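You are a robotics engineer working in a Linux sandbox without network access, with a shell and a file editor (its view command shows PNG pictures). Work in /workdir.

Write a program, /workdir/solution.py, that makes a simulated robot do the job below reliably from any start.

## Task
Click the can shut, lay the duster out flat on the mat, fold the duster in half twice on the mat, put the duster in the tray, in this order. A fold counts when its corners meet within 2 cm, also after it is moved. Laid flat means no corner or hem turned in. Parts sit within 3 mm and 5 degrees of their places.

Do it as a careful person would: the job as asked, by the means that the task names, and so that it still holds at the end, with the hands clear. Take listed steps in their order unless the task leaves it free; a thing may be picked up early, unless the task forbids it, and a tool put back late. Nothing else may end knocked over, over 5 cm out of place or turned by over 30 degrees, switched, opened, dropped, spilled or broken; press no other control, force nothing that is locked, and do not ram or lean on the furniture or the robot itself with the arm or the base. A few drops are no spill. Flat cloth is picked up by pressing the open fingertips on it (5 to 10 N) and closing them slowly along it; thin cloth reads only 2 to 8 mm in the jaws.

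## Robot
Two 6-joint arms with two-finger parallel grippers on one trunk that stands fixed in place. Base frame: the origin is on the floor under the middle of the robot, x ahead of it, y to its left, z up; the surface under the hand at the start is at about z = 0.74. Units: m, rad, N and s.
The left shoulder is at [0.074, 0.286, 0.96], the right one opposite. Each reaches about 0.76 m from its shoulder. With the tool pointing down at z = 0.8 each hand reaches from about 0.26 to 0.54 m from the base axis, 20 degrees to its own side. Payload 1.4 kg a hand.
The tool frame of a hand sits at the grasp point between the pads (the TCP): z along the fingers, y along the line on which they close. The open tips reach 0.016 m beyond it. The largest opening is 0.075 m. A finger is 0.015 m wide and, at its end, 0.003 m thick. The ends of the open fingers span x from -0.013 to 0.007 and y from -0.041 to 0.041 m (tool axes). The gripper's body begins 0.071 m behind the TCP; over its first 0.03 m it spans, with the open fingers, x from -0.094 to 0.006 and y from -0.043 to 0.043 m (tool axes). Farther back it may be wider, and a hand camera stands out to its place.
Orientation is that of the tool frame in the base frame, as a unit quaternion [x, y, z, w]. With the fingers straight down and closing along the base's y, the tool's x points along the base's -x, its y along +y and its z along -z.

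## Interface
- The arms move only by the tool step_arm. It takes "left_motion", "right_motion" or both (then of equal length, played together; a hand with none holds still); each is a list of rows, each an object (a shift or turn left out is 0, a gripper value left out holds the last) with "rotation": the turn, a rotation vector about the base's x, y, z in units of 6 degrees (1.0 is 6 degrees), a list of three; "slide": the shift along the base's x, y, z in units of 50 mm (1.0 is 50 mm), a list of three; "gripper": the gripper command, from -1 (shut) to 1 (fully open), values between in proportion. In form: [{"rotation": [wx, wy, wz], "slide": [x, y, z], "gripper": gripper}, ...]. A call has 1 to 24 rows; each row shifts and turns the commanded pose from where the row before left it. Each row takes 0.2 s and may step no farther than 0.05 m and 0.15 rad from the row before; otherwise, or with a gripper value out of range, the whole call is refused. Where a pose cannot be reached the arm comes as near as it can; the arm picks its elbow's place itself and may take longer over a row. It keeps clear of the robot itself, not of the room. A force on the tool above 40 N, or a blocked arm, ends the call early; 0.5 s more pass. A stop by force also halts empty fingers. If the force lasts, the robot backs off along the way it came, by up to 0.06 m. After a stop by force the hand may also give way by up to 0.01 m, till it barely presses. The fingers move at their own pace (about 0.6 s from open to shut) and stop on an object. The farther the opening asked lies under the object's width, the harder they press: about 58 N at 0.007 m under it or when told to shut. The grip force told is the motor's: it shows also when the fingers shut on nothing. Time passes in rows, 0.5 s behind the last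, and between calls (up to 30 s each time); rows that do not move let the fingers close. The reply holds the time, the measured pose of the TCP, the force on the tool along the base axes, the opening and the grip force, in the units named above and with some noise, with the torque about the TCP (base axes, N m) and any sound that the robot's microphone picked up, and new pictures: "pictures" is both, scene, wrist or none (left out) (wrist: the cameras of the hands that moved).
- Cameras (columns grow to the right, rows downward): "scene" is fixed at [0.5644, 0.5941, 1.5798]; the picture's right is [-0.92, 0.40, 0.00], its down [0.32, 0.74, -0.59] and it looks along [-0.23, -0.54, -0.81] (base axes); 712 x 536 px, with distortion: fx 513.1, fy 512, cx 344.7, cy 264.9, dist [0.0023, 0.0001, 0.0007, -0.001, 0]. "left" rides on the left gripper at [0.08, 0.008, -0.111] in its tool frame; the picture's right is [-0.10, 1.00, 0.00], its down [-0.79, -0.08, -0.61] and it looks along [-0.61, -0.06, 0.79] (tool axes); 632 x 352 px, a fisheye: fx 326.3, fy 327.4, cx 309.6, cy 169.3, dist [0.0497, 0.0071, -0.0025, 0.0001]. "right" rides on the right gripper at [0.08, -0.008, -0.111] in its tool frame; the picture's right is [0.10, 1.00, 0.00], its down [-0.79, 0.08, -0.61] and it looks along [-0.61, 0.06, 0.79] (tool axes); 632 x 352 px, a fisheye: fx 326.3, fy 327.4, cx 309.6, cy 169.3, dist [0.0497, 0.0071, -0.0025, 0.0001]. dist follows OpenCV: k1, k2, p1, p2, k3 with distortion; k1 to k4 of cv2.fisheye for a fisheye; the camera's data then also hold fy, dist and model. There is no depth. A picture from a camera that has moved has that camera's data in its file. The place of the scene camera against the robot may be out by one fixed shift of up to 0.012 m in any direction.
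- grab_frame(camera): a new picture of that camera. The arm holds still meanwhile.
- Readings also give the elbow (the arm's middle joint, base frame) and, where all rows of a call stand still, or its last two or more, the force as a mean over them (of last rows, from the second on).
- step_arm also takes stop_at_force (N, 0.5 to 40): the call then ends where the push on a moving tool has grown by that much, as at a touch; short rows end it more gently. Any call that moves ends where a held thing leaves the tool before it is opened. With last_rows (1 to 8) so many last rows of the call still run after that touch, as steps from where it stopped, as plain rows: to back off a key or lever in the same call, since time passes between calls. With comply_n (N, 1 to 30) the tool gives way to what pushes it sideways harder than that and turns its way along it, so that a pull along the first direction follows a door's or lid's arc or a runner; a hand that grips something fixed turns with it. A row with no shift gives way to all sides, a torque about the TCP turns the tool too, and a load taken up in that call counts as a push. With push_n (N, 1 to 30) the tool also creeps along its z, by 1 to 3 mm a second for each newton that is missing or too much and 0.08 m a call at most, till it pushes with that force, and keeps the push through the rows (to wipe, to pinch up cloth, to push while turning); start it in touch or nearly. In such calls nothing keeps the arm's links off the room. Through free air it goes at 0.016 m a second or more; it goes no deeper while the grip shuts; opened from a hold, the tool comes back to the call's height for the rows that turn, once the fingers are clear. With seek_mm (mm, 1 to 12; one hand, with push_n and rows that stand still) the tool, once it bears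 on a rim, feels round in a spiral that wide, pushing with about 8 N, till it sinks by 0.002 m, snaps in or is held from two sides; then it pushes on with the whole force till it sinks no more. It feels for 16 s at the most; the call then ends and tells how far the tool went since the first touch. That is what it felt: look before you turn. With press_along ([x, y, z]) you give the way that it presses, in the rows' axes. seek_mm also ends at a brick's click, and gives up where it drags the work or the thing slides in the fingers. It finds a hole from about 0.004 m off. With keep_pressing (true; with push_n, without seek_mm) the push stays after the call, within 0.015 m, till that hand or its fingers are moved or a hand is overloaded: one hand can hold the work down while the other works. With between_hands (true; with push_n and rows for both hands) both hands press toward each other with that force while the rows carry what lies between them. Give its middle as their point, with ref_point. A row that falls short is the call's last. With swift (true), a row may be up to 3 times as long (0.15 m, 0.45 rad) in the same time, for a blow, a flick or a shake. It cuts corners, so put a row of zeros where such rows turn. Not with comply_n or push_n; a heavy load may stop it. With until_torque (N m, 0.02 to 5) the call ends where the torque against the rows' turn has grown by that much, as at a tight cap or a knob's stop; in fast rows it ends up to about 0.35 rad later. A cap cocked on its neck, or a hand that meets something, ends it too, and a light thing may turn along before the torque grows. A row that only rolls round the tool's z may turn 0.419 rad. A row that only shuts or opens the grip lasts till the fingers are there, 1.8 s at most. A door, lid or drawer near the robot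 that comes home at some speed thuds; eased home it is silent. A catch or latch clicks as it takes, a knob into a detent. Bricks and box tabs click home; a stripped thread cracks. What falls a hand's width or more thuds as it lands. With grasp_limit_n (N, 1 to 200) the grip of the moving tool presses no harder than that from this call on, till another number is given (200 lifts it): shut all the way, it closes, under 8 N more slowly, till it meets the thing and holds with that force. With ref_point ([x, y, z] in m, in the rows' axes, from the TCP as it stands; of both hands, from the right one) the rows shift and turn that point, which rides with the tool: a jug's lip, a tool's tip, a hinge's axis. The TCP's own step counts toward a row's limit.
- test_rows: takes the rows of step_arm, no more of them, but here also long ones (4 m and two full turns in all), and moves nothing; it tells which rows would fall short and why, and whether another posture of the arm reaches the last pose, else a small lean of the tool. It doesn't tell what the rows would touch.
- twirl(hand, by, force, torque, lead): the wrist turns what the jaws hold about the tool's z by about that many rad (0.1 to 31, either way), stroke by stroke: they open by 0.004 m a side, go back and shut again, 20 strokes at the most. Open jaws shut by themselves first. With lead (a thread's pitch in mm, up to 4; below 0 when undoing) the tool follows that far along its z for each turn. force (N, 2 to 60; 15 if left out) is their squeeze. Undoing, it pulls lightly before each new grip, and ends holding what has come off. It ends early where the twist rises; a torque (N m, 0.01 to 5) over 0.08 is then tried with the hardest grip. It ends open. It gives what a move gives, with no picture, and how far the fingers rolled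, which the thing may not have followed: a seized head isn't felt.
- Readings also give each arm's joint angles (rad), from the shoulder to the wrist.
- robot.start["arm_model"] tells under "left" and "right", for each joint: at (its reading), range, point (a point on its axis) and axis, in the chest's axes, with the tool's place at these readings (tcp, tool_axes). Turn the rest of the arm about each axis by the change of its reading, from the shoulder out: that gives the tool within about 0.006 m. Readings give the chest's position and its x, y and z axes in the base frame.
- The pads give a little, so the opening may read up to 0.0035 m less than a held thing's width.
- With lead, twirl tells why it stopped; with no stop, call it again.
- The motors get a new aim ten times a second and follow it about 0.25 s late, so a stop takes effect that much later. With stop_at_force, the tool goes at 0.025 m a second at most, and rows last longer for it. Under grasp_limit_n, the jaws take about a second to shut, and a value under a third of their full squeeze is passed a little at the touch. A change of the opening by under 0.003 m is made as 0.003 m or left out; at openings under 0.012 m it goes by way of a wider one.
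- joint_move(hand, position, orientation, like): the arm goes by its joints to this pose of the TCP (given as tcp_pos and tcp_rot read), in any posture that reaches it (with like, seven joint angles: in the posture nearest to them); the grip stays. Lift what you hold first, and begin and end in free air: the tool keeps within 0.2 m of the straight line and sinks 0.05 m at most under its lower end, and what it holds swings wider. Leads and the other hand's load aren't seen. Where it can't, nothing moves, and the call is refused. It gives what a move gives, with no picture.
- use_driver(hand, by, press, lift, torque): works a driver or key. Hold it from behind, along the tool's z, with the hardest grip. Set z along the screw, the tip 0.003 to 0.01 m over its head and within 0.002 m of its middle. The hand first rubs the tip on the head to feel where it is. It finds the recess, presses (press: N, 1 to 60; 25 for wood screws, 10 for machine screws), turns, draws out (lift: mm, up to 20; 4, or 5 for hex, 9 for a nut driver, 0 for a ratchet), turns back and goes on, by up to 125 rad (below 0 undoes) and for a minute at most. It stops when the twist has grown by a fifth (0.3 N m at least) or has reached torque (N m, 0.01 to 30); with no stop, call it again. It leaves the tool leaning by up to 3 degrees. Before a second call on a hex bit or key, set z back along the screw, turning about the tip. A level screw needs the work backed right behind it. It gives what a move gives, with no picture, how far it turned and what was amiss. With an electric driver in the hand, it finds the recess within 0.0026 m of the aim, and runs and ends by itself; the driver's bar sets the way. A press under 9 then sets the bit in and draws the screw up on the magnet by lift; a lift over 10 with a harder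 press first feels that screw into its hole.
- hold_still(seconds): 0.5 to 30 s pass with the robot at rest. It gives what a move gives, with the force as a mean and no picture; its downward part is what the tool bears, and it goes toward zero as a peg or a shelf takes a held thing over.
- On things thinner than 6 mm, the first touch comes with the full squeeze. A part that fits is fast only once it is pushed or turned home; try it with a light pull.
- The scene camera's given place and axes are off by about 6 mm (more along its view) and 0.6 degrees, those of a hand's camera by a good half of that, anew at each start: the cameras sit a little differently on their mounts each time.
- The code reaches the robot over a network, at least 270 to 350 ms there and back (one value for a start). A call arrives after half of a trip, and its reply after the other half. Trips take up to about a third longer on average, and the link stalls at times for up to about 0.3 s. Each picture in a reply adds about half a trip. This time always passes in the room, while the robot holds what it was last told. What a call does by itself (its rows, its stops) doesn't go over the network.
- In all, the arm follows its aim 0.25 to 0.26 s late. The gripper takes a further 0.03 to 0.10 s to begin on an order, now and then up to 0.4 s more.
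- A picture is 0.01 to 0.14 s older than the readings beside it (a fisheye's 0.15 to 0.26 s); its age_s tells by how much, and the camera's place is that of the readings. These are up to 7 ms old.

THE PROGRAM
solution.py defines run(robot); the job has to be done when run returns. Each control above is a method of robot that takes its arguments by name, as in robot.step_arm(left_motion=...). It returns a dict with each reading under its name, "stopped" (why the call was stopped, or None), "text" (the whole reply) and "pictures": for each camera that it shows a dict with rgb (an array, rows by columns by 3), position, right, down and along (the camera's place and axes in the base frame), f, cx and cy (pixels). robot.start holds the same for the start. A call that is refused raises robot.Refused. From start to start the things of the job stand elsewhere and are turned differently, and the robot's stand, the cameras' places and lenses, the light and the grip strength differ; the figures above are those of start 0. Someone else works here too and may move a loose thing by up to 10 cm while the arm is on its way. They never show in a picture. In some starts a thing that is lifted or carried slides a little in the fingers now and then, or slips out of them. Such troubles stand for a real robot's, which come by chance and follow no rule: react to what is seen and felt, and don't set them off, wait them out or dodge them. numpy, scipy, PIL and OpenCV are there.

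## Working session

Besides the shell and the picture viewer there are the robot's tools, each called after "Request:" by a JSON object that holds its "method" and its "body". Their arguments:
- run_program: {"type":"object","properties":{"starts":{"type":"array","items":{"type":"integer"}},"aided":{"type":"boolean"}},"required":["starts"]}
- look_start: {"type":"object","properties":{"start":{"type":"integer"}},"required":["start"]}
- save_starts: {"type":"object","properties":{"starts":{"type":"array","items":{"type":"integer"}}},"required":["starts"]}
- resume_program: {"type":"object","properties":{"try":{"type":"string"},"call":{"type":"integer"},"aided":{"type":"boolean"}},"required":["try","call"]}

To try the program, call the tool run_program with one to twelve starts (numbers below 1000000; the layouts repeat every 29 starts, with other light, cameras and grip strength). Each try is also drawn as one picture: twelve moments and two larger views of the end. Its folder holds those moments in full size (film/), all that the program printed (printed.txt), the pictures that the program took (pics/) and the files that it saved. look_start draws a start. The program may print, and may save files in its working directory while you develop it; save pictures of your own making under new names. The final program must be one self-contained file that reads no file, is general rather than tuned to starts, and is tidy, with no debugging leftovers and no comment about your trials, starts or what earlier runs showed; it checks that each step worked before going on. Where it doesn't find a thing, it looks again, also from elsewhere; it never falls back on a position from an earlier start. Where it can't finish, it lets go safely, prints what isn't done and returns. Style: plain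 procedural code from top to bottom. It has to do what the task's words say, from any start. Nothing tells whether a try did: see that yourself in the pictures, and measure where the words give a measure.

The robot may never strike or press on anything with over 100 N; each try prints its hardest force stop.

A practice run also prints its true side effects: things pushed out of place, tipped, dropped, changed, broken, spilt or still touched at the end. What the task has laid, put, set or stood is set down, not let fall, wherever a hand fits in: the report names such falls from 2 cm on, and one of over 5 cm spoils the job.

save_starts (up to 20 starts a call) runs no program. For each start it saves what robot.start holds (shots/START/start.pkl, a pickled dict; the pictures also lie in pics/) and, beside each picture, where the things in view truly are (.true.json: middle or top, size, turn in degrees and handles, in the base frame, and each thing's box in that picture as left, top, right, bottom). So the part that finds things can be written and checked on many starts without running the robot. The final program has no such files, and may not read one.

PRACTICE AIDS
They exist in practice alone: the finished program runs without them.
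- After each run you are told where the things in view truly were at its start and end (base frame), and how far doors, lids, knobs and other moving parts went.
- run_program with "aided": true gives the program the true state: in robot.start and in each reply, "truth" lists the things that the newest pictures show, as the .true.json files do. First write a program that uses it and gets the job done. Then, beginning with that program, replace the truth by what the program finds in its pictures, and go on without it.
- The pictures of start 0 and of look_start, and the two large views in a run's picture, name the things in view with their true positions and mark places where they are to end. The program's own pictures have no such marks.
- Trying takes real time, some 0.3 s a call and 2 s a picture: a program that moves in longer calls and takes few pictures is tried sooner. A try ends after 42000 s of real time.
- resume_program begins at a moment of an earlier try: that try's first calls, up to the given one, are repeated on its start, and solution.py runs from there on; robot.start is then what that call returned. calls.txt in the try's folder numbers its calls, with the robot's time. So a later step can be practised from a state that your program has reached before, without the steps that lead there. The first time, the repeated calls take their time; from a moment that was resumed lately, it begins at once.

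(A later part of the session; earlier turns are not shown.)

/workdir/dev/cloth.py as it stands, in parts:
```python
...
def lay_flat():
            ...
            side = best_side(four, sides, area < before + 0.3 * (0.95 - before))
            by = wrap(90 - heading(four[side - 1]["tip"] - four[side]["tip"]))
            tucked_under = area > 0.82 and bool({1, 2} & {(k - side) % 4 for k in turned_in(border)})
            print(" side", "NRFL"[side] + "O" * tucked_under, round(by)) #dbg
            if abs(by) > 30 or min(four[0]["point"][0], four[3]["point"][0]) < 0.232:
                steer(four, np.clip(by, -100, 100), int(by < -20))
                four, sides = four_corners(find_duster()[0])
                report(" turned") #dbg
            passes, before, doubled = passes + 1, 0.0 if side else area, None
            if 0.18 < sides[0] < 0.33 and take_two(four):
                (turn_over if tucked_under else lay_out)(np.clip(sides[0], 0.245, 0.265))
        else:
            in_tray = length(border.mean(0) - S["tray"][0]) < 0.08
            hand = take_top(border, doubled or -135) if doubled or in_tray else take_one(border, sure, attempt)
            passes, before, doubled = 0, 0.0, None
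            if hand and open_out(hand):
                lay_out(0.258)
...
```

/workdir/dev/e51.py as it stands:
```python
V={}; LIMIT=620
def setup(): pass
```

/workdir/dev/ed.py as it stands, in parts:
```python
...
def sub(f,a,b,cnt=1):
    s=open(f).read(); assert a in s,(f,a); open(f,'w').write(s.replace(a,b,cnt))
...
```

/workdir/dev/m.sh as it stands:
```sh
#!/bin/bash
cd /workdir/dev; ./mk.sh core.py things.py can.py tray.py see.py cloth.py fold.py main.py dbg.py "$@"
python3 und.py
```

```bash
cd /workdir/dev; cat things.py can.py tray.py dbg.py
```

```text
# ---------------------------------------------------------------- finding things

CAN = {"colour": "wax", "radius": 0.0255, "height": 0.038}
LID = {"colour": "greenish", "radius": 0.0285, "height": 0.012}
TRAY_SIDE, TRAY_HEIGHT = 0.225, 0.03


def ring_mean(image, inner, outer):
    steps = np.arange(-int(outer), int(outer) + 1)
    far = np.hypot(*np.meshgrid(steps, steps))
    kernel = ((far >= inner) & (far <= outer)).astype(np.float32)
    return cv2.filter2D(image.astype(np.float32), -1, kernel / kernel.sum())


def find_disc(view, disc, centre, reach, level=None):
    """The middle of a round top within reach of a point, and how much of its rim shows (0 to 1)."""
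    cell = 0.002 if reach > 0.2 else 0.001 if reach > 0.03 else 0.0005
    level, place = level or disc["height"], camera_pose(view)[0]
    grid, log, seen = overhead(view, centre, reach + disc["radius"] + 0.02, level, cell)
    log = cv2.GaussianBlur(log, (0, 0), 0.8)
    toward, drop = (place[:2] - centre[:2]) / cell, disc["height"] / (place[2] - TABLE - level + disc["height"])
    gx, gy = (cv2.Sobel(log, -1, *order) / (8000 * cell) for order in ((0, 1), (1, 0)))
    radius, score = disc["radius"] / cell, np.zeros(seen.shape, np.float32)
    for angle in range(0, 180, 6):
        c, s = direction(angle)
        edge = np.linalg.norm(c * gx + s * gy, axis=2) - np.linalg.norm(c * gy - s * gx, axis=2)
        edge = (np.clip(edge, 0, None) / (np.abs(edge) + 0.04) * seen).astype(np.float32)
        for spoke in (radius * direction(angle), -radius * direction(angle)):
            foot = reach < 0.03 and (toward - spoke) @ spoke > 0
            rims = [(spoke, 0.4), (spoke + drop * (toward - spoke), 0.6)] if foot else [(spoke, 1.0)]
            for (x, y), weight in rims:
                score += weight / 60 * cv2.warpAffine(edge, np.float32([[1, 0, -y], [0, 1, -x]]), edge.shape)
    paint = colour(log, disc["colour"]) & seen
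    score *= (ring_mean(paint, 0, 0.85 * radius) > 0.45) & (np.linalg.norm(grid - centre[:2], axis=2) < reach)
    if disc is CAN:
        score *= 1 - ring_mean(paint, 1.15 * radius, 1.35 * radius)
    best = np.unravel_index(score.argmax(), score.shape)
    near = np.clip(score - 0.85 * score[best], 0, None) * (np.linalg.norm(grid - grid[best], axis=2) < 0.005) + 1e-12
    return np.tensordot(near, grid, 2) / near.sum(), float(score[best])


def find_tray(view):
    """The tray's middle and turn, or None if the view does not show all of it."""
    cell, centre = 0.002, S["mat"][:2] + [0, 0.25]
    grid, foot, _ = overhead(view, centre, 0.36, 0.002, cell)
    _, rim, seen = overhead(view, centre, 0.36, TRAY_HEIGHT, cell)
    for part in blobs(tidy(colour(foot, "blue") & colour(rim, "blue") & seen), 0.01 / cell ** 2):
        middle, size, turn = cv2.minAreaRect(grid[part].astype(np.float32))
        if np.abs(np.array(size) - TRAY_SIDE).max() < 0.022:
            return np.array(middle), wrap(turn, 90)
    return None


def ring(centre, radius, top):
    return np.array([above(centre + radius * direction(a), top) for a in range(0, 360, 15)])


def clutter(view, centre, reach):
    """Posts on the coloured things that lie round a point."""
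    grid, log, seen = overhead(view, centre, reach, 0.005, 0.003)
    mask = tidy((np.ptp(log, axis=2) > 0.45) & (log.max(2) > 4) & ~colour(log, "green") & seen, 2)
    return np.c_[grid[mask], np.where(colour(log, "yellow")[mask], TABLE + 0.06, TABLE + 0.03)][::2]


def hand_view(hand):
    return views()[hand] if hand in S["reply"].get("pictures", {}) else picture_of(hand)


def viewpoint(xy, R, distance):
    return above(xy, 0.0) - distance * R[:, 2] + 0.5 * max(0, distance - 0.06) * R[:, 0]


def hover(hand, xy, R, distance, width=OPEN):
    """Look at a point from this far back along the fingers."""
    travel({hand: reaching(hand, viewpoint(xy, R, distance), R)}, 0.1, {hand: width}, pictures="wrist")
    return hand_view(hand)


def overlook(hand, xy, distance=0.26):
    """Look down on a point from high up, leaning no more than the arm needs."""
    turns = [tool(heading(xy - shoulder(hand)[:2]) + off, pitch) for pitch in range(0, 45, 5) for off in (0, -45, 45, -90, 90)]
    return hover(hand, xy, max(turns, key=lambda R: min(0.2, margin(hand, viewpoint(xy, R, distance), R))), distance)


def search(disc, hand):
    """Find a disc in the scene picture, or else by sweeping the hand's camera over the table."""
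    centre = S["mat"][:2] + [0, -0.2]
    xy, score = find_disc(look(), disc, centre, 0.4)
    for spot in centre + [(-0.08, -0.05), (0.06, -0.05), (-0.08, -0.25), (0.0, 0.12)]:
        if score > 0.35:
            break
        xy, score = find_disc(overlook(hand, spot, 0.2), disc, spot, 0.22)
    return xy if score > 0.35 else None


def search_tray():
    """Find the tray in the scene picture, or else from high above with the left hand's camera."""
    tray = find_tray(look())
    for dx, dy in ((0.0, 0.3), (-0.06, 0.25), (0.06, 0.35)):
        if tray is None:
            tray = find_tray(overlook("left", S["mat"][:2] + [dx, dy]))
    return tray


def tray_posts(middle, turn):
    along = np.linspace(-1, 1, 21)[:, None]
    return np.array([above(xy, TRAY_HEIGHT) for a in turn + np.arange(0, 360, 90)
                     for xy in middle + TRAY_SIDE / 2 * (direction(a) + along * direction(a + 90))])


# ---------------------------------------------------------------- the can

def stance(hand, places, width, posts, leans=(0, -5, 5, -10, 10, -15, 15, 20)):
    """The turn at each of these places, and one lean for all, that is easy to reach and clear of the posts."""
    def best_turn(p, lean):
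        outward = heading(p - shoulder(hand))
        return min((abs(off) / 90 + 30 * max(0, 0.2 - margin(hand, p, tool(outward + off, lean)))
                    + 150 * max(0, 0.025 - clearance(hand_points(p, tool(outward + off, lean), width), posts)), outward + off)
                   for off in range(-90, 91, 15))

    options = {lean: [best_turn(p, lean) for p in places] for lean in leans}
    lean = min(leans, key=lambda lean: abs(lean) / 20 + sum(cost for cost, _ in options[lean]))
    return [tool(yaw, lean) for _, yaw in options[lean]], lean


def take_lid(hand, lid, level, can):
    """Grip the lid, which lies at this height; gives the hand's lean, or None."""
    places, posts = [above(lid, level + 0.002), above(can, 0.032)], np.zeros((0, 3))
    for distance, reach in ((0.12, 0.13), (0.04, 0.025)):
        (R, _), lean = stance(hand, places, OPEN, posts)
        travel({hand: (places[0] - distance * R[:, 2], R)}, 0.1, {hand: OPEN}, pictures="wrist")
        view = hand_view(hand)
        lid, score = find_disc(view, LID, lid, reach, level + LID["height"])
        if score < 0.35:
            return None
        places[0] = above(lid, level + 0.002)
        if level == 0:
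            posts = clutter(view, lid, 0.12)
    spot = places[0] + 0.004 * R[:, 0] * [1, 1, 0]
    if lower(hand, spot, R):
        S["lid_level"] = height(hand) - level
        grip([hand], [0], grasp_limit_n=24)
    return lean if 0.05 < opening(hand) < 0.064 else None


def seat_lid(hand, can, lean):
    """Carry the lid to the can and feel it down over the rim; gives the can's place, or None."""
    aside, level, width = 0.075, 0.085, 6
    for _ in range(6):
        (R,), _ = stance(hand, [above(can, 0.032)], 0.06, np.zeros((0, 3)), [lean])
        side = R[:, 1] * np.sign(R[:, 1] @ (S["lid_from"][0] - above(can, 0.04)))
        travel({hand: (above(can, 0.04) + aside * side - (level - 0.04) * R[:, 2] - 0.015 * R[:, 0], R)}, 0.085, pictures="wrist")
        view, tip = hand_view(hand), pose(hand)[0][:2]
        lid, rim = find_disc(view, LID, tip, 0.02, height(hand) + LID["height"] - S["lid_level"])
        if rim < 0.3 or opening(hand) < 0.05:
            return None
        seen, rim = find_disc(view, CAN, can, 0.13)
        print("can", seen, rim, lid - tip) #dbg
        ready = rim > 0.35 and length(seen - can) < 0.025 and aside > 0
        can, aside, level = (seen, 0.075, 0.085) if rim > 0.35 else (can, 0.075 - aside, 0.18)
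        if ready:
            spot = tip + find_disc(view, CAN, can, 0.01)[0] - lid
            travel({hand: (above(spot, 0.056), R)}, 0.085)
            settle({hand: (above(spot, 0.047), R)}, 0.0015, 4)
            grip([hand], [0] * 8, push_n=8, seek_mm=width, press_along=[0, 0, -1])
            show("seek", [hand]) #dbg
            if length(pose(hand)[0][:2] - spot) > 0.012:
                return None
            if height(hand) - S["lid_level"] < 0.035 or width > 8:
                return can
            width += 2
    return None


def put_lid_down(hand):
    """Set a lid that is still in the hand back on the table, and open the hand."""
    if 0.045 < opening(hand) < 0.07:
        travel({hand: (S["lid_from"][0] + 0.02 * UP, S["lid_from"][1])}, 0.085)
        shift([hand], -0.025 * UP, 0.005, stop_at_force=5)
    grip([hand], [OPEN] * 2, grasp_limit_n=200)


def clicked():
    return "snap" in S["heard"] or "click" in S["heard"]


def press_lid(hand, can):
    """Press on the lid with the fingertips, unless wax shows beside it; gives where it lies, or None."""
    R = aim(hand)[1]
    move({hand: (above(can, 0.04) - 0.045 * R[:, 2], R)}, 0.02, rest=2, pictures="wrist")
    view, S["lid_top"] = hand_view(hand), 0.048
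    lid, score = find_disc(view, LID, can, 0.025, 0.045)
    if score < 0.35:
        return None
    askew = colour(overhead(view, can, 0.019, CAN["height"], 0.001)[1], "wax").mean() > 0.08
    print("askew %.2f" % colour(overhead(view, can, 0.019, CAN["height"], 0.001)[1], "wax").mean(), lid - can) #dbg
    for off in (0.004, -0.006):
        if clicked() or askew:
            break
        spot = lid + off * R[:2, 0]
        move({hand: (above(spot, 0.065), R)}, 0.02, {hand: 0.02}, rest=2)
        settle({hand: (above(spot, 0.056), R)})
        press([hand], 0.02, 7, push_n=12, press_along=[0, 0, -1])
        for force in (21, 30):
            if not (clicked() or S["reply"]["stopped"]):
                grip([hand], [0.02] * 8, push_n=force, press_along=[0, 0, -1])
        S["lid_top"] = height(hand)
        show("press", [hand]) #dbg
        move({hand: (above(aim(hand)[0], 0.09), R)}, 0.012, rest=1)
        travel({hand: aim(hand)}, 0.05)
    return lid


def close_can():
    hand, lid, level = "right", None, 0.0
    for _ in range(9):
        if level == 0:
            park()
            can, lid = search(CAN, hand), search(LID, hand)
            if can is None or lid is None:
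                continue
        lean = take_lid(hand, lid, level, can)
        S["lid_from"], S["heard"], level = pose(hand), "", 0.0
        can = None if lean is None else seat_lid(hand, can, lean)
        if can is None:
            put_lid_down(hand)
            continue
        grip([hand], [OPEN] * 2, grasp_limit_n=200)
        lid = press_lid(hand, can)
        if clicked():
            S["can"] = can
            return True
        if lid is not None:
            level = S["lid_top"] - LID["height"]
    return False


def slide_can():
    """Slide the shut can a little to the right if it stands too close to the mat for the duster."""
    hand = "right"
    for _ in range(3):
        goal = np.array([S["can"][0], S["mat"][1] - S["mat"][4] - 0.048])
        if S["can"][1] < goal[1] + 0.01:
            break
        if take_lid(hand, S["can"], 0.031, goal) is not None:
            place = above(goal, height(hand)), pose(hand)[1]
            shift([hand], place[0] - pose(hand)[0], 0.008)
            settle({hand: place}, 0.004, 1)
            S["can"] = pose(hand)[0][:2]
        grip([hand], [OPEN] * 2, grasp_limit_n=200)
        shift([hand], 0.05 * UP, 0.02)


# ---------------------------------------------------------------- the tray

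def wall_grip(tray, wall, along, flip, lean):
    """The hand's pose on one of the tray's walls."""
    middle, turn = tray
    xy = middle + (TRAY_SIDE / 2 - 0.003) * direction(turn + wall) + along * direction(turn + wall + 90)
    return above(xy, 0.013), tool(turn + wall + flip, lean)


def slide_tray(tray, goal, posts):
    """Slide the tray by one wall; gives the hand's poses at the start and the end, or None."""
    hand = "left"
    goal = goal[0], tray[1] + wrap(goal[1] - tray[1], 90)

    def cost(choice):
        poses = [wall_grip(place, *choice) for place in (tray, goal)]
        return (abs(choice[1]) * 10 + abs(choice[3]) / 20 + 30 * max(0, 0.3 - min(margin(hand, *p) for p in poses))
                + sum(abs(wrap(heading(-R[:, 0]) - heading(p - shoulder(hand)))) / 180 for p, R in poses)
                + 150 * max(0, 0.03 - min(clearance(hand_points(*p, 0.045), posts) for p in poses)))

    choice = min(((wall, along, flip, lean) for wall in (0, 90, 180, 270) for along in (-0.06, 0, 0.06)
                  for flip in (-90, 90) for lean in (0, 10, 20)), key=cost)
    p, R = wall_grip(tray, *choice)
    travel({hand: (p + 0.035 * UP, R)}, widths={hand: 0.045})
    settle({hand: (p + 0.03 * UP, R)}, 0.004)
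    if not (shift([hand], -0.028 * UP, 0.005, stop_at_force=8) and settle({hand: (p, R)}, 0.003)):
        return None
    grip([hand], [0], grasp_limit_n=25)
    if not 0.0015 < opening(hand) < 0.012:
        return None
    before, off = pose(hand), aim(hand)[0] - pose(hand)[0]
    rows = int(max(length(goal[0] - tray[0]) / 0.015, abs(goal[1] - tray[1]) / 4)) + 1
    path = [wall_grip((tray[0] + t * (goal[0] - tray[0]), tray[1] + t * (goal[1] - tray[1])), *choice) for t in np.arange(1, rows + 1) / rows]
    play({hand: [(q + off * UP, Q) for q, Q in path] + [None] * 2})
    settle({hand: path[-1]}, 0.004, 1)
    return before, pose(hand)


def move_tray(goal, posts, tolerance):
    """Bring the tray to a place, looking after each slide. The place that it came from is kept."""
    slid = None
    for attempt in range(5):
        tray = search_tray()
        if tray is None:
            park()
            continue
        if slid and "tray_home" not in S:
            (p0, R0), (p1, R1) = slid
            back = R0 @ R1.T
            S["tray_home"] = p0[:2] + back[:2, :2] @ (tray[0] - p1[:2]), tray[1] + heading(back[:, 0])
        S["tray"], place = tray, goal(tray)
        if length(place[0] - tray[0]) < tolerance and abs(wrap(place[1] - tray[1], 90)) < 6:
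            return True
        if attempt < 4:
            slid = slide_tray(tray, place, posts)
            grip(["left"], [0.045] * 2, grasp_limit_n=200)
            shift(["left"], 0.06 * UP, 0.02)
            park()
    return False


def clear_mat():
    """Slide the tray off the mat, to its left."""
    x, y, turn, _, half = S["mat"]
    return move_tray(lambda tray: (np.array([np.clip(tray[0][0], x - 0.05, 0.5), y + half + 0.145]), np.degrees(turn)), np.zeros((0, 3)), 0.015)
import time, pickle, os
np.set_printoptions(precision=3, suppress=True, linewidth=170)
T0 = time.time()
def truth(name="duster"):
    for cam in ("scene", "right", "left"):
        g = S["robot"].grab_frame(camera=cam); r = [t for t in g["truth"] if t["name"] == name]
        if cam == "scene": LAST[:] = [g["pictures"][cam]]
        if r: return r[0]
    return {"centre": None}
def frame():
    m = np.array([t for t in S["robot"].start["truth"] if t["name"] == "mat"][0]["top"]) if "off" not in S else None
    if m is not None: S["off"] = m
    return lambda p: np.r_[S["mat"][:2], 0] + (np.array(p) - S["off"] * [1, 1, 0]) @ rot([0, 0, S["mat"][2]]).T
def cloth(tag=""):
    t = truth(); c = frame()(t["own_corners"])
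    d = [round(float(np.linalg.norm(c[i] - c[j])), 3) for i, j in [(0, 1), (1, 2), (2, 3), (3, 0), (0, 2), (1, 3)]]
    print("%.0f" % S["reply"]["time"], tag, c.round(3).tolist(), t["lies_open"], t["top_z"], d)
    return c
def show(tag, hands=HANDS):
    r = S["reply"]
    print("%.0f %s" % (r["time"], tag), *["%s p%s aim%s f%s o%.4f" % (h[0], pose(h)[0], aim(h)[0], r[h + "_wrist_force"], r[h + "_opening"]) for h in hands], (r["stopped"] or "")[24:90])
def keep():
    pickle.dump({k: v for k, v in S.items() if k not in ("robot", "reply")}, open("state.pkl", "wb"))
def restore(robot, name):
    robot.start["pictures"] = robot.grab_frame(camera="scene")["pictures"]; begin(robot); a = S["aim"]
    S.update(pickle.load(open("/workdir/runs/%s/state.pkl" % name, "rb"))); [restart(h) for h in HANDS]
def both(x,yc,w,h,yaw=25,step=0.025,least=15,**o):
    move({hd: posed(hd,above((x,yc+w/2*SIDE[hd]),h),-yaw*SIDE[hd],least,65) for hd in HANDS},step,**o)
def note(tag):
    c = frame()(truth()["own_corners"]); 
    print("%.0f"%S["reply"]["time"], tag, (c*100).round(0).astype(int).tolist(), *["%s%s %.1f"%(h[0],(pose(h)[0]*100).round(0).astype(int).tolist(),opening(h)*1000) for h in HANDS if opening(h)<0.03])
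    return c
def dists(c): return [round(length(c[i]-c[j])*100) for i,j in [(0,1),(1,2),(2,3),(3,0),(0,2),(1,3)]]
def startno(): return int(os.getcwd().split('start')[-1])
def true_corners(): return frame()(truth()['own_corners'])
def report(tag):
    t=truth(); c=frame()(t['own_corners']); print(tag,'open %.2f top %.3f'%(t['lies_open'],t['top_z']),dists(c)); return c,frame()(t['centre']),t['lies_open']
import sys
_play=play
def play(paths,widths=None,**o):
    ok=_play(paths,widths,**o); r=S['reply']; f=sys._getframe(1); names=[]
    while f and len(names)<3:
        if f.f_code.co_name not in ('move','shift','grip','<genexpr>'): names.append(f.f_code.co_name)
        f=f.f_back
    with open('log.txt','a') as out:
        print('%.0f'%r['time'],'<'.join(names[:2]),*['%s %s d%s y%.0f p%.0f r%.1f f%s o%.1f'%(h[0],np.round((pose(h)[0]-TABLE*UP)*1000).astype(int),np.round((aim(h)[0]-pose(h)[0])*1000).astype(int),heading(pose(h)[1][:,1])-90,np.degrees(np.arcsin(-pose(h)[1][2,0])),np.degrees(np.arcsin(pose(h)[1][2,1])),np.round(r[h+'_wrist_force']).astype(int),opening(h)*1000) for h in paths],'STOP '+r['stopped'][:110] if r['stopped'] else '',r.get('heard') or '',*[l[:150] for l in r['text'].split('\n') if not l.startswith(('left_','right_','left joints','right joints','time','chest','stopped','heard')) and 'picture' not in l and l.strip()],file=out)
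    return ok
def pairs(tag):
    t=truth(); c=frame()(t['own_corners']); print(tag,'open %.2f top %.3f'%(t['lies_open'],t['top_z']),((c-TABLE*UP)*1000).round().astype(int).tolist(),[round(length(c[i]-c[j])*1000) for i,j in [(0,1),(1,2),(2,3),(3,0),(0,2),(1,3)]]); return c
import builtins
def print(*a,file=None):
    if file is not None: return builtins.print(*a,file=file)
    with open('notes.txt','a') as out: builtins.print(*a,file=out)
LAST=[]; COUNT=[0]
def shot(tag):
    v=make_view('scene',S['reply'],LAST[0]); size=315; c=S['mat'][:2]+[-0.01,0.03]; g=np.linspace(0.25,-0.25,size); X,Y=np.meshgrid(c[0]+g,c[1]+g,indexing='ij')
    px=project(v,np.c_[X.ravel(),Y.ravel(),np.full(X.size,TABLE+0.003)]).reshape(size,size,2); COUNT[0]+=1
    cv2.imwrite('s%03d_%s.jpg'%(COUNT[0],tag.strip().replace(' ','_').replace('?','')),sample(v['rgb'],px)[:,:,::-1]); return COUNT[0]
def report(tag):
    t=truth(); c=frame()(t['own_corners']); print('#%d'%shot('%s %.2f'%(tag,t['lies_open'])),tag.strip(),'%.2f'%t['lies_open'],dists(c),'z',np.round((c[:,2]-TABLE)*100).astype(int)); return c
def pairs(tag):
    t=truth(); c=frame()(t['own_corners']); print('#%d'%shot(tag),tag.strip(),'%.2f'%t['lies_open'],((c-TABLE*UP)*1000).round().astype(int).tolist(),sorted(round(length(c[i]-c[j])*1000) for i,j in [(0,1),(1,2),(2,3),(3,0),(0,2),(1,3)])); return c
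def mark(tag):
    print('== %s t=%.0f'%(tag,S['reply']['time'])); keep()
def film(hand,tag):
    im=(S['reply'] if hand in S['reply'].get('pictures',{}) else S['robot'].grab_frame(camera=hand))['pictures'][hand]['rgb'][::-1,::-1,::-1]; COUNT[0]+=1; cv2.imwrite('w%03d_%s.jpg'%(COUNT[0],tag),im)
def pairs(tag):
    t=truth(); c=frame()(t['own_corners']); c=c[np.argsort(c[:,1])]
    print('#%d'%shot(tag),tag.strip(),'%.2f'%t['lies_open'],((c-TABLE*UP)*1000).round().astype(int).tolist(),[d for d in sorted(round(length(c[i]-c[j])*1000) for i,j in [(0,1),(1,2),(2,3),(3,0),(0,2),(1,3)]) if d<200][-2:]); return c
def pop_queue():
    L=open('/workdir/dev/queue.txt').read().strip().split('\n'); open('/workdir/dev/queue.txt','w').write('\n'.join(L[1:]+L[:1])); return eval(L[0])
def peek(hand, tag, tip, inward):
    v = hover(hand, tip + 0.015 * direction(inward), posed(hand, above(tip, 0.06), inward)[1], 0.06, OPEN); c = pairs(tag + hand[0])
    pickle.dump(({k: x for k, x in v.items() if k != "log"}, {k: x for k, x in S.items() if k in ("error", "tip", "mat", "white", "tray")}, c, tip, inward), open("p%03d_%s.pkl" % (COUNT[0], tag), "wb"))
DBG=[]
def keep_view(v, hand, tag, tip, gap, inward, level):
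    tag='tray' if level>0.01 else 'twice' if level>0.005 else 'once'; c = pairs(tag + hand[0]); print(' gap %.0f e%d'%(gap*1000,DBG[4] if DBG else -1))
    pickle.dump(({k: x for k, x in v.items() if k != "log"}, {k: x for k, x in S.items() if k in ("error", "tip", "mat", "white", "tray")}, c, tip, inward), open("p%03d_%s.pkl" % (COUNT[0], tag), "wb"))
_fold_once=fold_once
def fold_once(four):
    c=true_corners(); S['roles']=[int(np.argmin(np.linalg.norm(c[:,:2]-four[k]['point'],axis=1))) for k in (1,0,3,2)]; return _fold_once(four)
def pairs(tag):
    t=truth(); c=frame()(t['own_corners']); c=c[S.get('roles',np.argsort(c[:,2]))]
    print('#%d'%shot(tag),tag.strip(),'%.2f'%t['lies_open'],((c-TABLE*UP)*1000).round().astype(int).tolist()); return c
def closeup(hand, c, tag):
    spot=c["point"]+0.02*direction(c["inward"]); yaw=heading(spot-shoulder(hand)[:2]); yaw+=np.clip(wrap(c["inward"]-yaw),-60,60)
    v=hover(hand, spot+0.02*direction(yaw), posed(hand, above(spot,0.08), yaw)[1], 0.07); t=true_corners(); k=np.argmin(np.linalg.norm(t[:,:2]-c["point"],axis=1))
    im=v["rgb"][...,::-1].copy(); u,w=project(v,t[k])[0]; cv2.circle(im,(int(u),int(w)),2,(0,0,255),-1); u,w=project(v,above(spot,0))[0]
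    COUNT[0]+=1; cv2.imwrite("s%03d_%s.jpg"%(COUNT[0],tag),cv2.resize(cv2.getRectSubPix(im,(200,200),(float(u),float(w)))[::-1,::-1],(315,315)))
    print("#%d"%COUNT[0],tag,((t[k]-TABLE*UP)*1000).round(),"diag %.0f"%(length(t[k]-t[k-2])*1000))
def side_truth(v, hand, tag, tip, inward):
    c=true_corners()[S["roles"]]; c=c[:2] if hand=="right" else c[2:]; COUNT[0]+=1
    pickle.dump(({k: x for k, x in v.items() if k != "log"}, {k: x for k, x in S.items() if k in ("error", "tip", "mat", "white", "tray")}, c, tip, inward), open("p%03d_%s.pkl" % (COUNT[0], tag), "wb"))
    cv2.imwrite('w%03d_%s.jpg'%(COUNT[0],tag),v['rgb'][::-1,::-1,::-1]); return c.mean(0)[:2]
```

```bash
cd /workdir/dev; mkdir -p v144; cp core.py things.py can.py tray.py see.py cloth.py fold.py main.py v144/; python3 - <<'P'
exec(open('ed.py').read())
sub('cloth.py','passes, before, doubled = passes + 1, 0.0 if side else area, None','passes, before, doubled = passes + 1, 0.0 if side or tucked_under else area, None')
P
sed -i 's/LIMIT=620/LIMIT=800/' e51.py; ./m.sh e51.py; cat rel.py fl.py n.sh
```

```text
dups ['play', 'fold_once', 'report', 'pairs']
shadow cloth in layer_gap
undefined run {'refusal'}
import sys,glob,re,numpy as np
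# rel.py RUN [starts]: corner offsets per stage, compact; order LR UR UL LL
for r in ['/workdir/runs/%s_start%s'%(sys.argv[1],s) for s in sys.argv[2:]] or sorted(glob.glob('/workdir/runs/%s_*'%sys.argv[1]),key=lambda r:int(r.split('start')[1])):
    out=[]
    for l in open(r+'/notes.txt'):
        m=re.match(r'#(\d+) (\w+) ([\d.]+) (\[\[.*\]\])',l); l=l.rstrip()
        if m and m.group(2) not in ('truly','lifted','coming','released'):
            c=np.array(eval(m.group(4))); f=lambda v:'%d,%d,%d'%tuple(v); t=m.group(2)
            if t=='oncer': out.append('R '+f(c[1]-c[0]))
            elif t=='hang': out.append('h%d,%d,%d'%tuple(c[1:,2]-c[0,2]))
            elif t=='oncel': out.append('L '+f(c[2]-c[3]))
            else:
                d=c[:,None]-c[None]; out.append('%s %d/%d'%(t[:5],np.linalg.norm(d[...,:2],axis=2).max(),np.linalg.norm(d,axis=2).max())+(' ('+' '.join(f(v) for v in c[1:]-c[0])+')' if t not in ('scooped','raised','rim','down','home') else ''))
        elif l.startswith(' gap'): out[-1]+=re.sub(r' \(.*\)| e0$','',l).replace('gap ','g')
        elif l.startswith(' scoop'): out.append('o'+l.split()[-1])
        elif l.startswith(' middle'): out.append('m%s%s/%s'%(l.split()[1],l.split()[3],l.split()[5]))
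        elif l.startswith(' ridge'): out.append(re.sub(' +',' ',l[7:].replace('surplus ','s').replace('got ','@').replace('in ','i')).replace('[ ','['))
        elif l.startswith(' behind') and float(l.split()[1])>0.3: out.append('BEHIND')
        elif l.startswith('== flat'): out.append('\n  '+l[3:].replace('True ',''))
        elif re.match('strip|square',l): out.append(l[:2]+str([round(float(x)*1000) for x in re.search(r'\[(.*?)\]',l).group(1).split()]).replace(' ',''))
        elif re.match(r'Not|The |{',l): out.append(l[:90] if l[0]=='{' else l[:15])
    print('---',r.split('start')[1],'|'.join(out))
import sys,glob,re
# fl.py RUN [starts]: course of laying flat
for r in ['/workdir/runs/%s_start%s'%(sys.argv[1],s) for s in sys.argv[2:]] or sorted(glob.glob('/workdir/runs/%s_*'%sys.argv[1]),key=lambda r:int(r.split('start')[1])):
    out=[]
    for l in open(r+'/notes.txt'):
        m=re.match(r'#(\d+) truly t=(\d+) ([\d.]+)',l)
        if m: out.append('#%s@%s %s%s'%(m.group(1),m.group(2),m.group(3)[1:],'/'+seen[1:4] if float(m.group(3))>0.8 else ''))
        elif l.startswith('flat?'): seen=l.split()[1]
        elif l.startswith(' side'): out.append(l.split()[1])
        elif ' hang ' in l: out.append('h%d'%min(map(int,re.findall(r'\d+',l.split(' z ')[1]))))
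        elif l.startswith(' regrip'): out.append('rg')
        elif l.startswith(' crept'): out.append('c')
        elif ' wedge ' in l: out.append('w')
        elif l.startswith(' pinch') and l.split()[-1] in ('0.0','0.1'): out.append('x')
        elif l.startswith('== flat'): out.append('FLAT' if 'True' in l else 'NO')
        elif l.startswith('== can'): out.append('can'+l.split('t=')[1].strip())
    print('---',r.split('start')[1],' '.join(out))
#!/bin/bash
# n.sh RUN include-regex [starts]
r=$1; p=$2; shift; shift
for d in $( [ $# -gt 0 ] && for s in "$@"; do echo /workdir/runs/${r}_start$s; done || ls -dv /workdir/runs/${r}_*); do echo "--- ${d##*start}"; grep -E "$p" $d/notes.txt | sed -e 's/array//g; s/np.float64//g; s/, / /g; s/  */ /g; s/\[ /[/g; s/[()]//g' | tr '\n' '|'; echo; done
```

Request:
{"method": "run_program", "body": {"starts": [136,138,141,142,143,145,146,147,148,149,150,151], "aided": true}}

```text
start 136: the program ran to its end; ended at 988 s after 473 calls; force stops 0; side effects: none; picture: runs/144_start136/film.png
truly, at the start (base frame, m): wax can middle [0.355, -0.06, 0.759], turned 106.0 degrees; wax can lid middle [0.39, -0.178, 0.746], turned -72.0 degrees; duster middle [0.555, -0.017, 0.762], its own corners [[0.512, 0.039, 0.741], [0.462, -0.021, 0.759], [0.62, -0.007, 0.741], [0.636, 0.04, 0.749]], 24% lying open; mat top [0.46, 0.205, 0.74], turned -90.0 degrees; tray top [0.506, 0.413, 0.744], turned -95.0 degrees; blue shorts middle [0.475, -0.525, 0.766], its own corners (two of the hem, then the upper outer ends) [[0.503, -0.448, 0.741], [0.511, -0.625, 0.741], [0.47, -0.514, 0.761], [0.5, -0.505, 0.768]], the middle of its top edge [0.515, -0.454, 0.765], 21% lying open; crayon middle [0.371, -0.261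, 0.748], turned -20.0 degrees; tray middle [0.506, 0.413, 0.755], turned -95.0 degrees
truly, at the end (base frame, m): wax can middle [0.355, -0.059, 0.759], turned 107.0 degrees; wax can lid middle [0.355, -0.059, 0.777], turned -52.0 degrees; duster middle [0.404, 0.17, 0.744], its own corners [[0.324, 0.104, 0.744], [0.328, 0.104, 0.741], [0.332, 0.113, 0.754], [0.33, 0.108, 0.755]], 27% lying open; mat top [0.46, 0.205, 0.74], turned -90.0 degrees; tray top [0.506, 0.519, 0.744], turned -91.0 degrees; crayon middle [0.371, -0.261, 0.748], turned -20.0 degrees; blue shorts middle [0.475, -0.525, 0.766], its own corners (two of the hem, then the upper outer ends) [[0.503, -0.448, 0.741], [0.511, -0.625, 0.741], [0.47, -0.514, 0.761], [0.5, -0.505, 0.768]], the middle of its top edge [0.515, -0.454, 0.765], 21% lying open; tray middle [0.506, 0.519, 0.755], turned -91.0 degrees

start 138: the program ran to its end; ended at 1198 s after 576 calls; force stops 0; side effects: none; picture: runs/144_start138/film.png
truly, at the start (base frame, m): wax can middle [0.406, -0.088, 0.759], turned 66.0 degrees; wax can lid middle [0.335, -0.253, 0.746], turned -135.0 degrees; duster middle [0.525, -0.137, 0.759], its own corners [[0.47, -0.1, 0.741], [0.438, -0.184, 0.763], [0.589, -0.113, 0.741], [0.549, -0.025, 0.743]], 25% lying open; mat top [0.46, 0.105, 0.74], turned -90.0 degrees; tray top [0.492, 0.333, 0.744], turned -110.0 degrees; crayon middle [0.371, -0.361, 0.748], turned -20.0 degrees; tray middle [0.492, 0.333, 0.755], turned -110.0 degrees
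truly, at the end (base frame, m): wax can middle [0.411, -0.116, 0.759], turned 66.0 degrees; wax can lid middle [0.411, -0.116, 0.777], turned -114.0 degrees; duster middle [0.369, 0.099, 0.751], its own corners [[0.299, 0.26, 0.744], [0.402, 0.046, 0.751], [0.319, 0.063, 0.741], [0.505, 0.139, 0.771]], 40% lying open; mat top [0.46, 0.105, 0.74], turned -90.0 degrees; tray top [0.499, 0.425, 0.744], turned -90.0 degrees; crayon middle [0.371, -0.361, 0.748], turned -20.0 degrees; tray middle [0.499, 0.425, 0.755], turned -90.0 degrees; blue shorts middle [0.475, -0.625, 0.766], its own corners (two of the hem, then the upper outer ends) [[0.503, -0.548, 0.741], [0.511, -0.725, 0.741], [0.47, -0.614, 0.761], [0.5, -0.605, 0.768]], the middle of its top edge [0.515, -0.554, 0.765], 21% lying open

start 141: the program ran to its end; ended at 1060 s after 496 calls; force stops 0; side effects: none; picture: runs/144_start141/film.png
truly, at the start (base frame, m): wax can middle [0.404, -0.12, 0.759], turned 11.0 degrees; wax can lid middle [0.319, -0.197, 0.746], turned 72.0 degrees; duster middle [0.549, -0.21, 0.759], its own corners [[0.487, -0.192, 0.741], [0.477, -0.282, 0.752], [0.594, -0.165, 0.744], [0.561, -0.095, 0.744]], 25% lying open; mat top [0.46, 0.105, 0.74], turned -90.0 degrees; tray top [0.425, 0.307, 0.744], turned -79.0 degrees; crayon middle [0.371, -0.361, 0.748], turned -20.0 degrees; tray middle [0.425, 0.307, 0.755], turned -79.0 degrees
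truly, at the end (base frame, m): wax can middle [0.405, -0.12, 0.759], turned 10.0 degrees; wax can lid middle [0.405, -0.12, 0.777], turned 76.0 degrees; duster middle [0.395, 0.119, 0.746], its own corners [[0.547, 0.25, 0.743], [0.473, -0.002, 0.741], [0.344, -0.024, 0.741], [0.295, 0.253, 0.75]], 66% lying open; mat top [0.46, 0.105, 0.74], turned -90.0 degrees; tray top [0.426, 0.427, 0.744], turned -91.0 degrees; crayon middle [0.371, -0.361, 0.748], turned -20.0 degrees; tray middle [0.426, 0.427, 0.755], turned -91.0 degrees; blue shorts middle [0.475, -0.625, 0.766], its own corners (two of the hem, then the upper outer ends) [[0.503, -0.548, 0.741], [0.511, -0.725, 0.741], [0.47, -0.614, 0.761], [0.5, -0.605, 0.768]], the middle of its top edge [0.515, -0.554, 0.765], 21% lying open

start 142: the program ran to its end; ended at 963 s after 391 calls; force stops 0; side effects: none; picture: runs/144_start142/film.png
truly, at the start (base frame, m): wax can middle [0.322, -0.033, 0.759], turned 123.0 degrees; wax can lid middle [0.417, -0.166, 0.746], turned 133.0 degrees; duster middle [0.557, -0.016, 0.76], its own corners [[0.5, 0.011, 0.741], [0.481, -0.077, 0.749], [0.591, 0.024, 0.75], [0.57, 0.087, 0.742]], 23% lying open; mat top [0.46, 0.205, 0.74], turned -90.0 degrees; tray top [0.44, 0.409, 0.744], turned -108.0 degrees; crayon middle [0.371, -0.261, 0.748], turned -20.0 degrees; tray middle [0.44, 0.409, 0.755], turned -108.0 degrees
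truly, at the end (base frame, m): wax can middle [0.322, -0.033, 0.759], turned 124.0 degrees; wax can lid middle [0.322, -0.033, 0.777], turned 158.0 degrees; duster middle [0.435, 0.411, 0.749], its own corners [[0.36, 0.35, 0.756], [0.36, 0.352, 0.745], [0.359, 0.35, 0.75], [0.359, 0.344, 0.754]], 25% lying open; mat top [0.46, 0.205, 0.74], turned -90.0 degrees; tray top [0.44, 0.406, 0.744], turned -109.0 degrees; crayon middle [0.371, -0.261, 0.748], turned -20.0 degrees; tray middle [0.44, 0.406, 0.755], turned -109.0 degrees; blue shorts middle [0.475, -0.525, 0.766], its own corners (two of the hem, then the upper outer ends) [[0.503, -0.448, 0.741], [0.511, -0.625, 0.741], [0.47, -0.514, 0.761], [0.5, -0.505, 0.768]], the middle of its top edge [0.515, -0.454, 0.765], 21% lying open

start 143: the program ran to its end; ended at 1024 s after 509 calls; force stops 0; side effects: none; picture: runs/144_start143/film.png
truly, at the start (base frame, m): wax can middle [0.293, -0.144, 0.759], turned -44.0 degrees; wax can lid middle [0.296, -0.275, 0.746], turned 81.0 degrees; duster middle [0.507, -0.128, 0.76], its own corners [[0.45, -0.121, 0.741], [0.437, -0.204, 0.765], [0.527, -0.095, 0.755], [0.493, -0.025, 0.751]], 22% lying open; mat top [0.41, 0.055, 0.74], turned -90.0 degrees; tray top [0.403, 0.322, 0.744], turned -104.0 degrees; crayon middle [0.321, -0.411, 0.748], turned -20.0 degrees; tray middle [0.403, 0.322, 0.755], turned -104.0 degrees
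truly, at the end (base frame, m): wax can middle [0.298, -0.167, 0.759], turned -44.0 degrees; wax can lid middle [0.298, -0.167, 0.777], turned 88.0 degrees; duster middle [0.391, 0.322, 0.749], its own corners [[0.309, 0.264, 0.745], [0.314, 0.273, 0.759], [0.314, 0.257, 0.756], [0.307, 0.26, 0.746]], 26% lying open; mat top [0.41, 0.055, 0.74], turned -90.0 degrees; tray top [0.404, 0.326, 0.744], turned -104.0 degrees; crayon middle [0.321, -0.411, 0.748], turned -20.0 degrees; tray middle [0.404, 0.326, 0.755], turned -104.0 degrees; blue shorts middle [0.425, -0.675, 0.766], its own corners (two of the hem, then the upper outer ends) [[0.453, -0.598, 0.741], [0.461, -0.775, 0.741], [0.42, -0.664, 0.761], [0.45, -0.655, 0.768]], the middle of its top edge [0.465, -0.604, 0.765], 21% lying open

start 145: the program ran to its end; ended at 878 s after 405 calls; force stops 0; side effects: none; picture: runs/144_start145/film.png
truly, at the start (base frame, m): wax can middle [0.321, -0.156, 0.759], turned -100.0 degrees; wax can lid middle [0.328, -0.326, 0.746], turned 99.0 degrees; duster middle [0.478, -0.141, 0.76], its own corners [[0.409, -0.117, 0.741], [0.409, -0.22, 0.752], [0.515, -0.112, 0.741], [0.473, -0.033, 0.742]], 24% lying open; mat top [0.41, 0.055, 0.74], turned -90.0 degrees; tray top [0.426, 0.296, 0.744], turned -91.0 degrees; crayon middle [0.321, -0.411, 0.748], turned -20.0 degrees; tray middle [0.426, 0.296, 0.755], turned -91.0 degrees
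truly, at the end (base frame, m): wax can middle [0.323, -0.165, 0.759], turned -99.0 degrees; wax can lid middle [0.323, -0.165, 0.777], turned 125.0 degrees; duster middle [0.375, 0.04, 0.743], its own corners [[0.488, -0.06, 0.741], [0.228, -0.099, 0.747], [0.236, 0.19, 0.742], [0.527, 0.179, 0.745]], 97% lying open; mat top [0.41, 0.055, 0.74], turned -90.0 degrees; tray top [0.427, 0.375, 0.744], turned -90.0 degrees; crayon middle [0.321, -0.411, 0.748], turned -20.0 degrees; tray middle [0.427, 0.375, 0.755], turned -90.0 degrees; blue shorts middle [0.425, -0.675, 0.766], its own corners (two of the hem, then the upper outer ends) [[0.453, -0.598, 0.741], [0.461, -0.775, 0.741], [0.42, -0.664, 0.761], [0.45, -0.655, 0.768]], the middle of its top edge [0.465, -0.604, 0.765], 21% lying open

start 146: the program ran to its end; ended at 600 s after 290 calls; force stops 0; side effects: none; picture: runs/144_start146/film.png
truly, at the start (base frame, m): wax can middle [0.304, -0.135, 0.759], turned 50.0 degrees; wax can lid middle [0.271, -0.26, 0.746], turned -110.0 degrees; duster middle [0.491, -0.223, 0.758], its own corners [[0.411, -0.182, 0.741], [0.413, -0.289, 0.749], [0.54, -0.182, 0.742], [0.506, -0.112, 0.741]], 25% lying open; mat top [0.41, 0.055, 0.74], turned -90.0 degrees; tray top [0.461, 0.342, 0.744], turned -100.0 degrees; crayon middle [0.321, -0.411, 0.748], turned -20.0 degrees; tray middle [0.461, 0.342, 0.755], turned -100.0 degrees
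truly, at the end (base frame, m): wax can middle [0.306, -0.166, 0.759], turned 50.0 degrees; wax can lid middle [0.306, -0.166, 0.777], turned -87.0 degrees; duster middle [0.455, 0.333, 0.751], its own corners [[0.408, 0.246, 0.754], [0.406, 0.249, 0.751], [0.41, 0.25, 0.749], [0.405, 0.255, 0.759]], 24% lying open; mat top [0.41, 0.055, 0.74], turned -90.0 degrees; tray top [0.455, 0.341, 0.744], turned -100.0 degrees; crayon middle [0.321, -0.411, 0.748], turned -20.0 degrees; tray middle [0.455, 0.341, 0.755], turned -100.0 degrees; blue shorts middle [0.425, -0.675, 0.766], its own corners (two of the hem, then the upper outer ends) [[0.453, -0.598, 0.741], [0.461, -0.775, 0.741], [0.42, -0.664, 0.761], [0.45, -0.655, 0.768]], the middle of its top edge [0.465, -0.604, 0.765], 21% lying open

start 147: the program ran to its end; ended at 876 s after 415 calls; force stops 0; side effects: none; picture: runs/144_start147/film.png
truly, at the start (base frame, m): wax can middle [0.376, -0.19, 0.759], turned -23.0 degrees; wax can lid middle [0.358, -0.295, 0.746], turned -132.0 degrees; duster middle [0.562, -0.27, 0.761], its own corners [[0.489, -0.238, 0.741], [0.491, -0.329, 0.752], [0.577, -0.222, 0.746], [0.613, -0.17, 0.754]], 20% lying open; mat top [0.46, 0.055, 0.74], turned -90.0 degrees; tray top [0.484, 0.249, 0.744], turned -122.0 degrees; crayon middle [0.371, -0.411, 0.748], turned -20.0 degrees; tray middle [0.484, 0.249, 0.755], turned -122.0 degrees
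truly, at the end (base frame, m): wax can middle [0.377, -0.191, 0.759], turned -23.0 degrees; wax can lid middle [0.377, -0.191, 0.777], turned -115.0 degrees; duster middle [0.427, 0.074, 0.743], its own corners [[0.559, 0.229, 0.747], [0.288, 0.199, 0.759], [0.287, -0.076, 0.741], [0.574, -0.064, 0.741]], 95% lying open; mat top [0.46, 0.055, 0.74], turned -90.0 degrees; tray top [0.492, 0.373, 0.744], turned -91.0 degrees; crayon middle [0.371, -0.411, 0.748], turned -20.0 degrees; tray middle [0.492, 0.373, 0.755], turned -91.0 degrees; blue shorts middle [0.475, -0.675, 0.766], its own corners (two of the hem, then the upper outer ends) [[0.503, -0.598, 0.741], [0.511, -0.775, 0.741], [0.47, -0.664, 0.761], [0.5, -0.655, 0.768]], the middle of its top edge [0.515, -0.604, 0.765], 21% lying open

start 148: the program ran to its end; ended at 939 s after 426 calls; force stops 0; side effects: none; picture: runs/144_start148/film.png
truly, at the start (base frame, m): wax can middle [0.362, -0.187, 0.759], turned 17.0 degrees; wax can lid middle [0.356, -0.28, 0.746], turned -136.0 degrees; duster middle [0.559, -0.236, 0.758], its own corners [[0.5, -0.213, 0.741], [0.478, -0.297, 0.766], [0.6, -0.203, 0.744], [0.575, -0.129, 0.743]], 25% lying open; mat top [0.46, 0.005, 0.74], turned -90.0 degrees; tray top [0.404, 0.27, 0.744], turned -84.0 degrees; crayon middle [0.371, -0.461, 0.748], turned -20.0 degrees; tray middle [0.404, 0.27, 0.755], turned -84.0 degrees
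truly, at the end (base frame, m): wax can middle [0.364, -0.214, 0.759], turned 17.0 degrees; wax can lid middle [0.364, -0.214, 0.777], turned -119.0 degrees; duster middle [0.437, 0.013, 0.742], its own corners [[0.295, -0.135, 0.748], [0.58, -0.134, 0.743], [0.583, 0.163, 0.741], [0.291, 0.148, 0.741]], 99% lying open; mat top [0.46, 0.005, 0.74], turned -90.0 degrees; tray top [0.411, 0.317, 0.744], turned -89.0 degrees; crayon middle [0.371, -0.461, 0.748], turned -20.0 degrees; tray middle [0.411, 0.317, 0.755], turned -89.0 degrees

start 149: the program ran to its end; ended at 591 s after 300 calls; force stops 0; side effects: none; picture: runs/144_start149/film.png
truly, at the start (base frame, m): wax can middle [0.335, -0.138, 0.759], turned -87.0 degrees; wax can lid middle [0.342, -0.252, 0.746], turned -8.0 degrees; duster middle [0.542, -0.19, 0.76], its own corners [[0.501, -0.168, 0.741], [0.453, -0.24, 0.752], [0.593, -0.145, 0.752], [0.567, -0.084, 0.741]], 21% lying open; mat top [0.46, 0.105, 0.74], turned -90.0 degrees; tray top [0.498, 0.383, 0.744], turned -80.0 degrees; crayon middle [0.371, -0.361, 0.748], turned -20.0 degrees; tray middle [0.498, 0.383, 0.755], turned -80.0 degrees
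truly, at the end (base frame, m): wax can middle [0.335, -0.138, 0.759], turned -88.0 degrees; wax can lid middle [0.335, -0.138, 0.777], turned 13.0 degrees; duster middle [0.497, 0.383, 0.749], its own corners [[0.468, 0.288, 0.754], [0.469, 0.288, 0.75], [0.469, 0.289, 0.745], [0.462, 0.296, 0.763]], 25% lying open; mat top [0.46, 0.105, 0.74], turned -90.0 degrees; tray top [0.499, 0.387, 0.744], turned -80.0 degrees; crayon middle [0.371, -0.361, 0.748], turned -20.0 degrees; tray middle [0.499, 0.387, 0.755], turned -80.0 degrees; blue shorts middle [0.475, -0.625, 0.766], its own corners (two of the hem, then the upper outer ends) [[0.503, -0.548, 0.741], [0.511, -0.725, 0.741], [0.47, -0.614, 0.761], [0.5, -0.605, 0.768]], the middle of its top edge [0.515, -0.554, 0.765], 21% lying open

start 150: the program ran to its end; ended at 933 s after 420 calls; force stops 2, the hardest at 64 N; side effects: none; picture: runs/144_start150/film.png
truly, at the start (base frame, m): wax can middle [0.385, -0.018, 0.759], turned 49.0 degrees; wax can lid middle [0.328, -0.136, 0.746], turned 102.0 degrees; duster middle [0.566, -0.032, 0.761], its own corners [[0.52, 0.029, 0.741], [0.477, -0.042, 0.762], [0.624, -0.02, 0.742], [0.635, 0.037, 0.754]], 22% lying open; mat top [0.46, 0.205, 0.74], turned -90.0 degrees; tray top [0.529, 0.399, 0.744], turned -69.0 degrees; crayon middle [0.371, -0.261, 0.748], turned -20.0 degrees; tray middle [0.529, 0.399, 0.755], turned -69.0 degrees
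truly, at the end (base frame, m): wax can middle [0.385, -0.018, 0.759], turned 49.0 degrees; wax can lid middle [0.385, -0.018, 0.777], turned 120.0 degrees; duster middle [0.517, 0.198, 0.743], its own corners [[0.672, 0.064, 0.746], [0.393, 0.049, 0.741], [0.361, 0.335, 0.741], [0.643, 0.352, 0.754]], 95% lying open; mat top [0.46, 0.205, 0.74], turned -90.0 degrees; tray top [0.497, 0.513, 0.744], turned -91.0 degrees; crayon middle [0.371, -0.261, 0.748], turned -20.0 degrees; blue shorts middle [0.475, -0.525, 0.766], its own corners (two of the hem, then the upper outer ends) [[0.503, -0.448, 0.741], [0.511, -0.625, 0.741], [0.47, -0.514, 0.761], [0.5, -0.505, 0.768]], the middle of its top edge [0.515, -0.454, 0.765], 21% lying open; tray middle [0.497, 0.513, 0.755], turned -91.0 degrees

start 151: the program ran to its end; ended at 655 s after 232 calls; force stops 0; side effects: none; picture: runs/144_start151/film.png
truly, at the start (base frame, m): wax can middle [0.288, -0.099, 0.759], turned 99.0 degrees; wax can lid middle [0.339, -0.221, 0.746], turned 3.0 degrees; duster middle [0.506, -0.135, 0.758], its own corners [[0.462, -0.106, 0.741], [0.407, -0.159, 0.755], [0.55, -0.11, 0.746], [0.535, -0.039, 0.743]], 23% lying open; mat top [0.41, 0.155, 0.74], turned -90.0 degrees; tray top [0.474, 0.404, 0.744], turned -83.0 degrees; crayon middle [0.321, -0.311, 0.748], turned -20.0 degrees
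truly, at the end (base frame, m): wax can middle [0.287, -0.096, 0.759], turned 100.0 degrees; wax can lid middle [0.28, -0.1, 0.786], turned 166.0 degrees; duster middle [0.506, -0.135, 0.758], its own corners [[0.462, -0.106, 0.741], [0.407, -0.159, 0.755], [0.55, -0.11, 0.746], [0.535, -0.039, 0.743]], 23% lying open; mat top [0.41, 0.155, 0.74], turned -90.0 degrees; tray top [0.474, 0.404, 0.744], turned -83.0 degrees; crayon middle [0.321, -0.311, 0.748], turned -20.0 degrees; tray middle [0.474, 0.404, 0.755], turned -83.0 degrees
```

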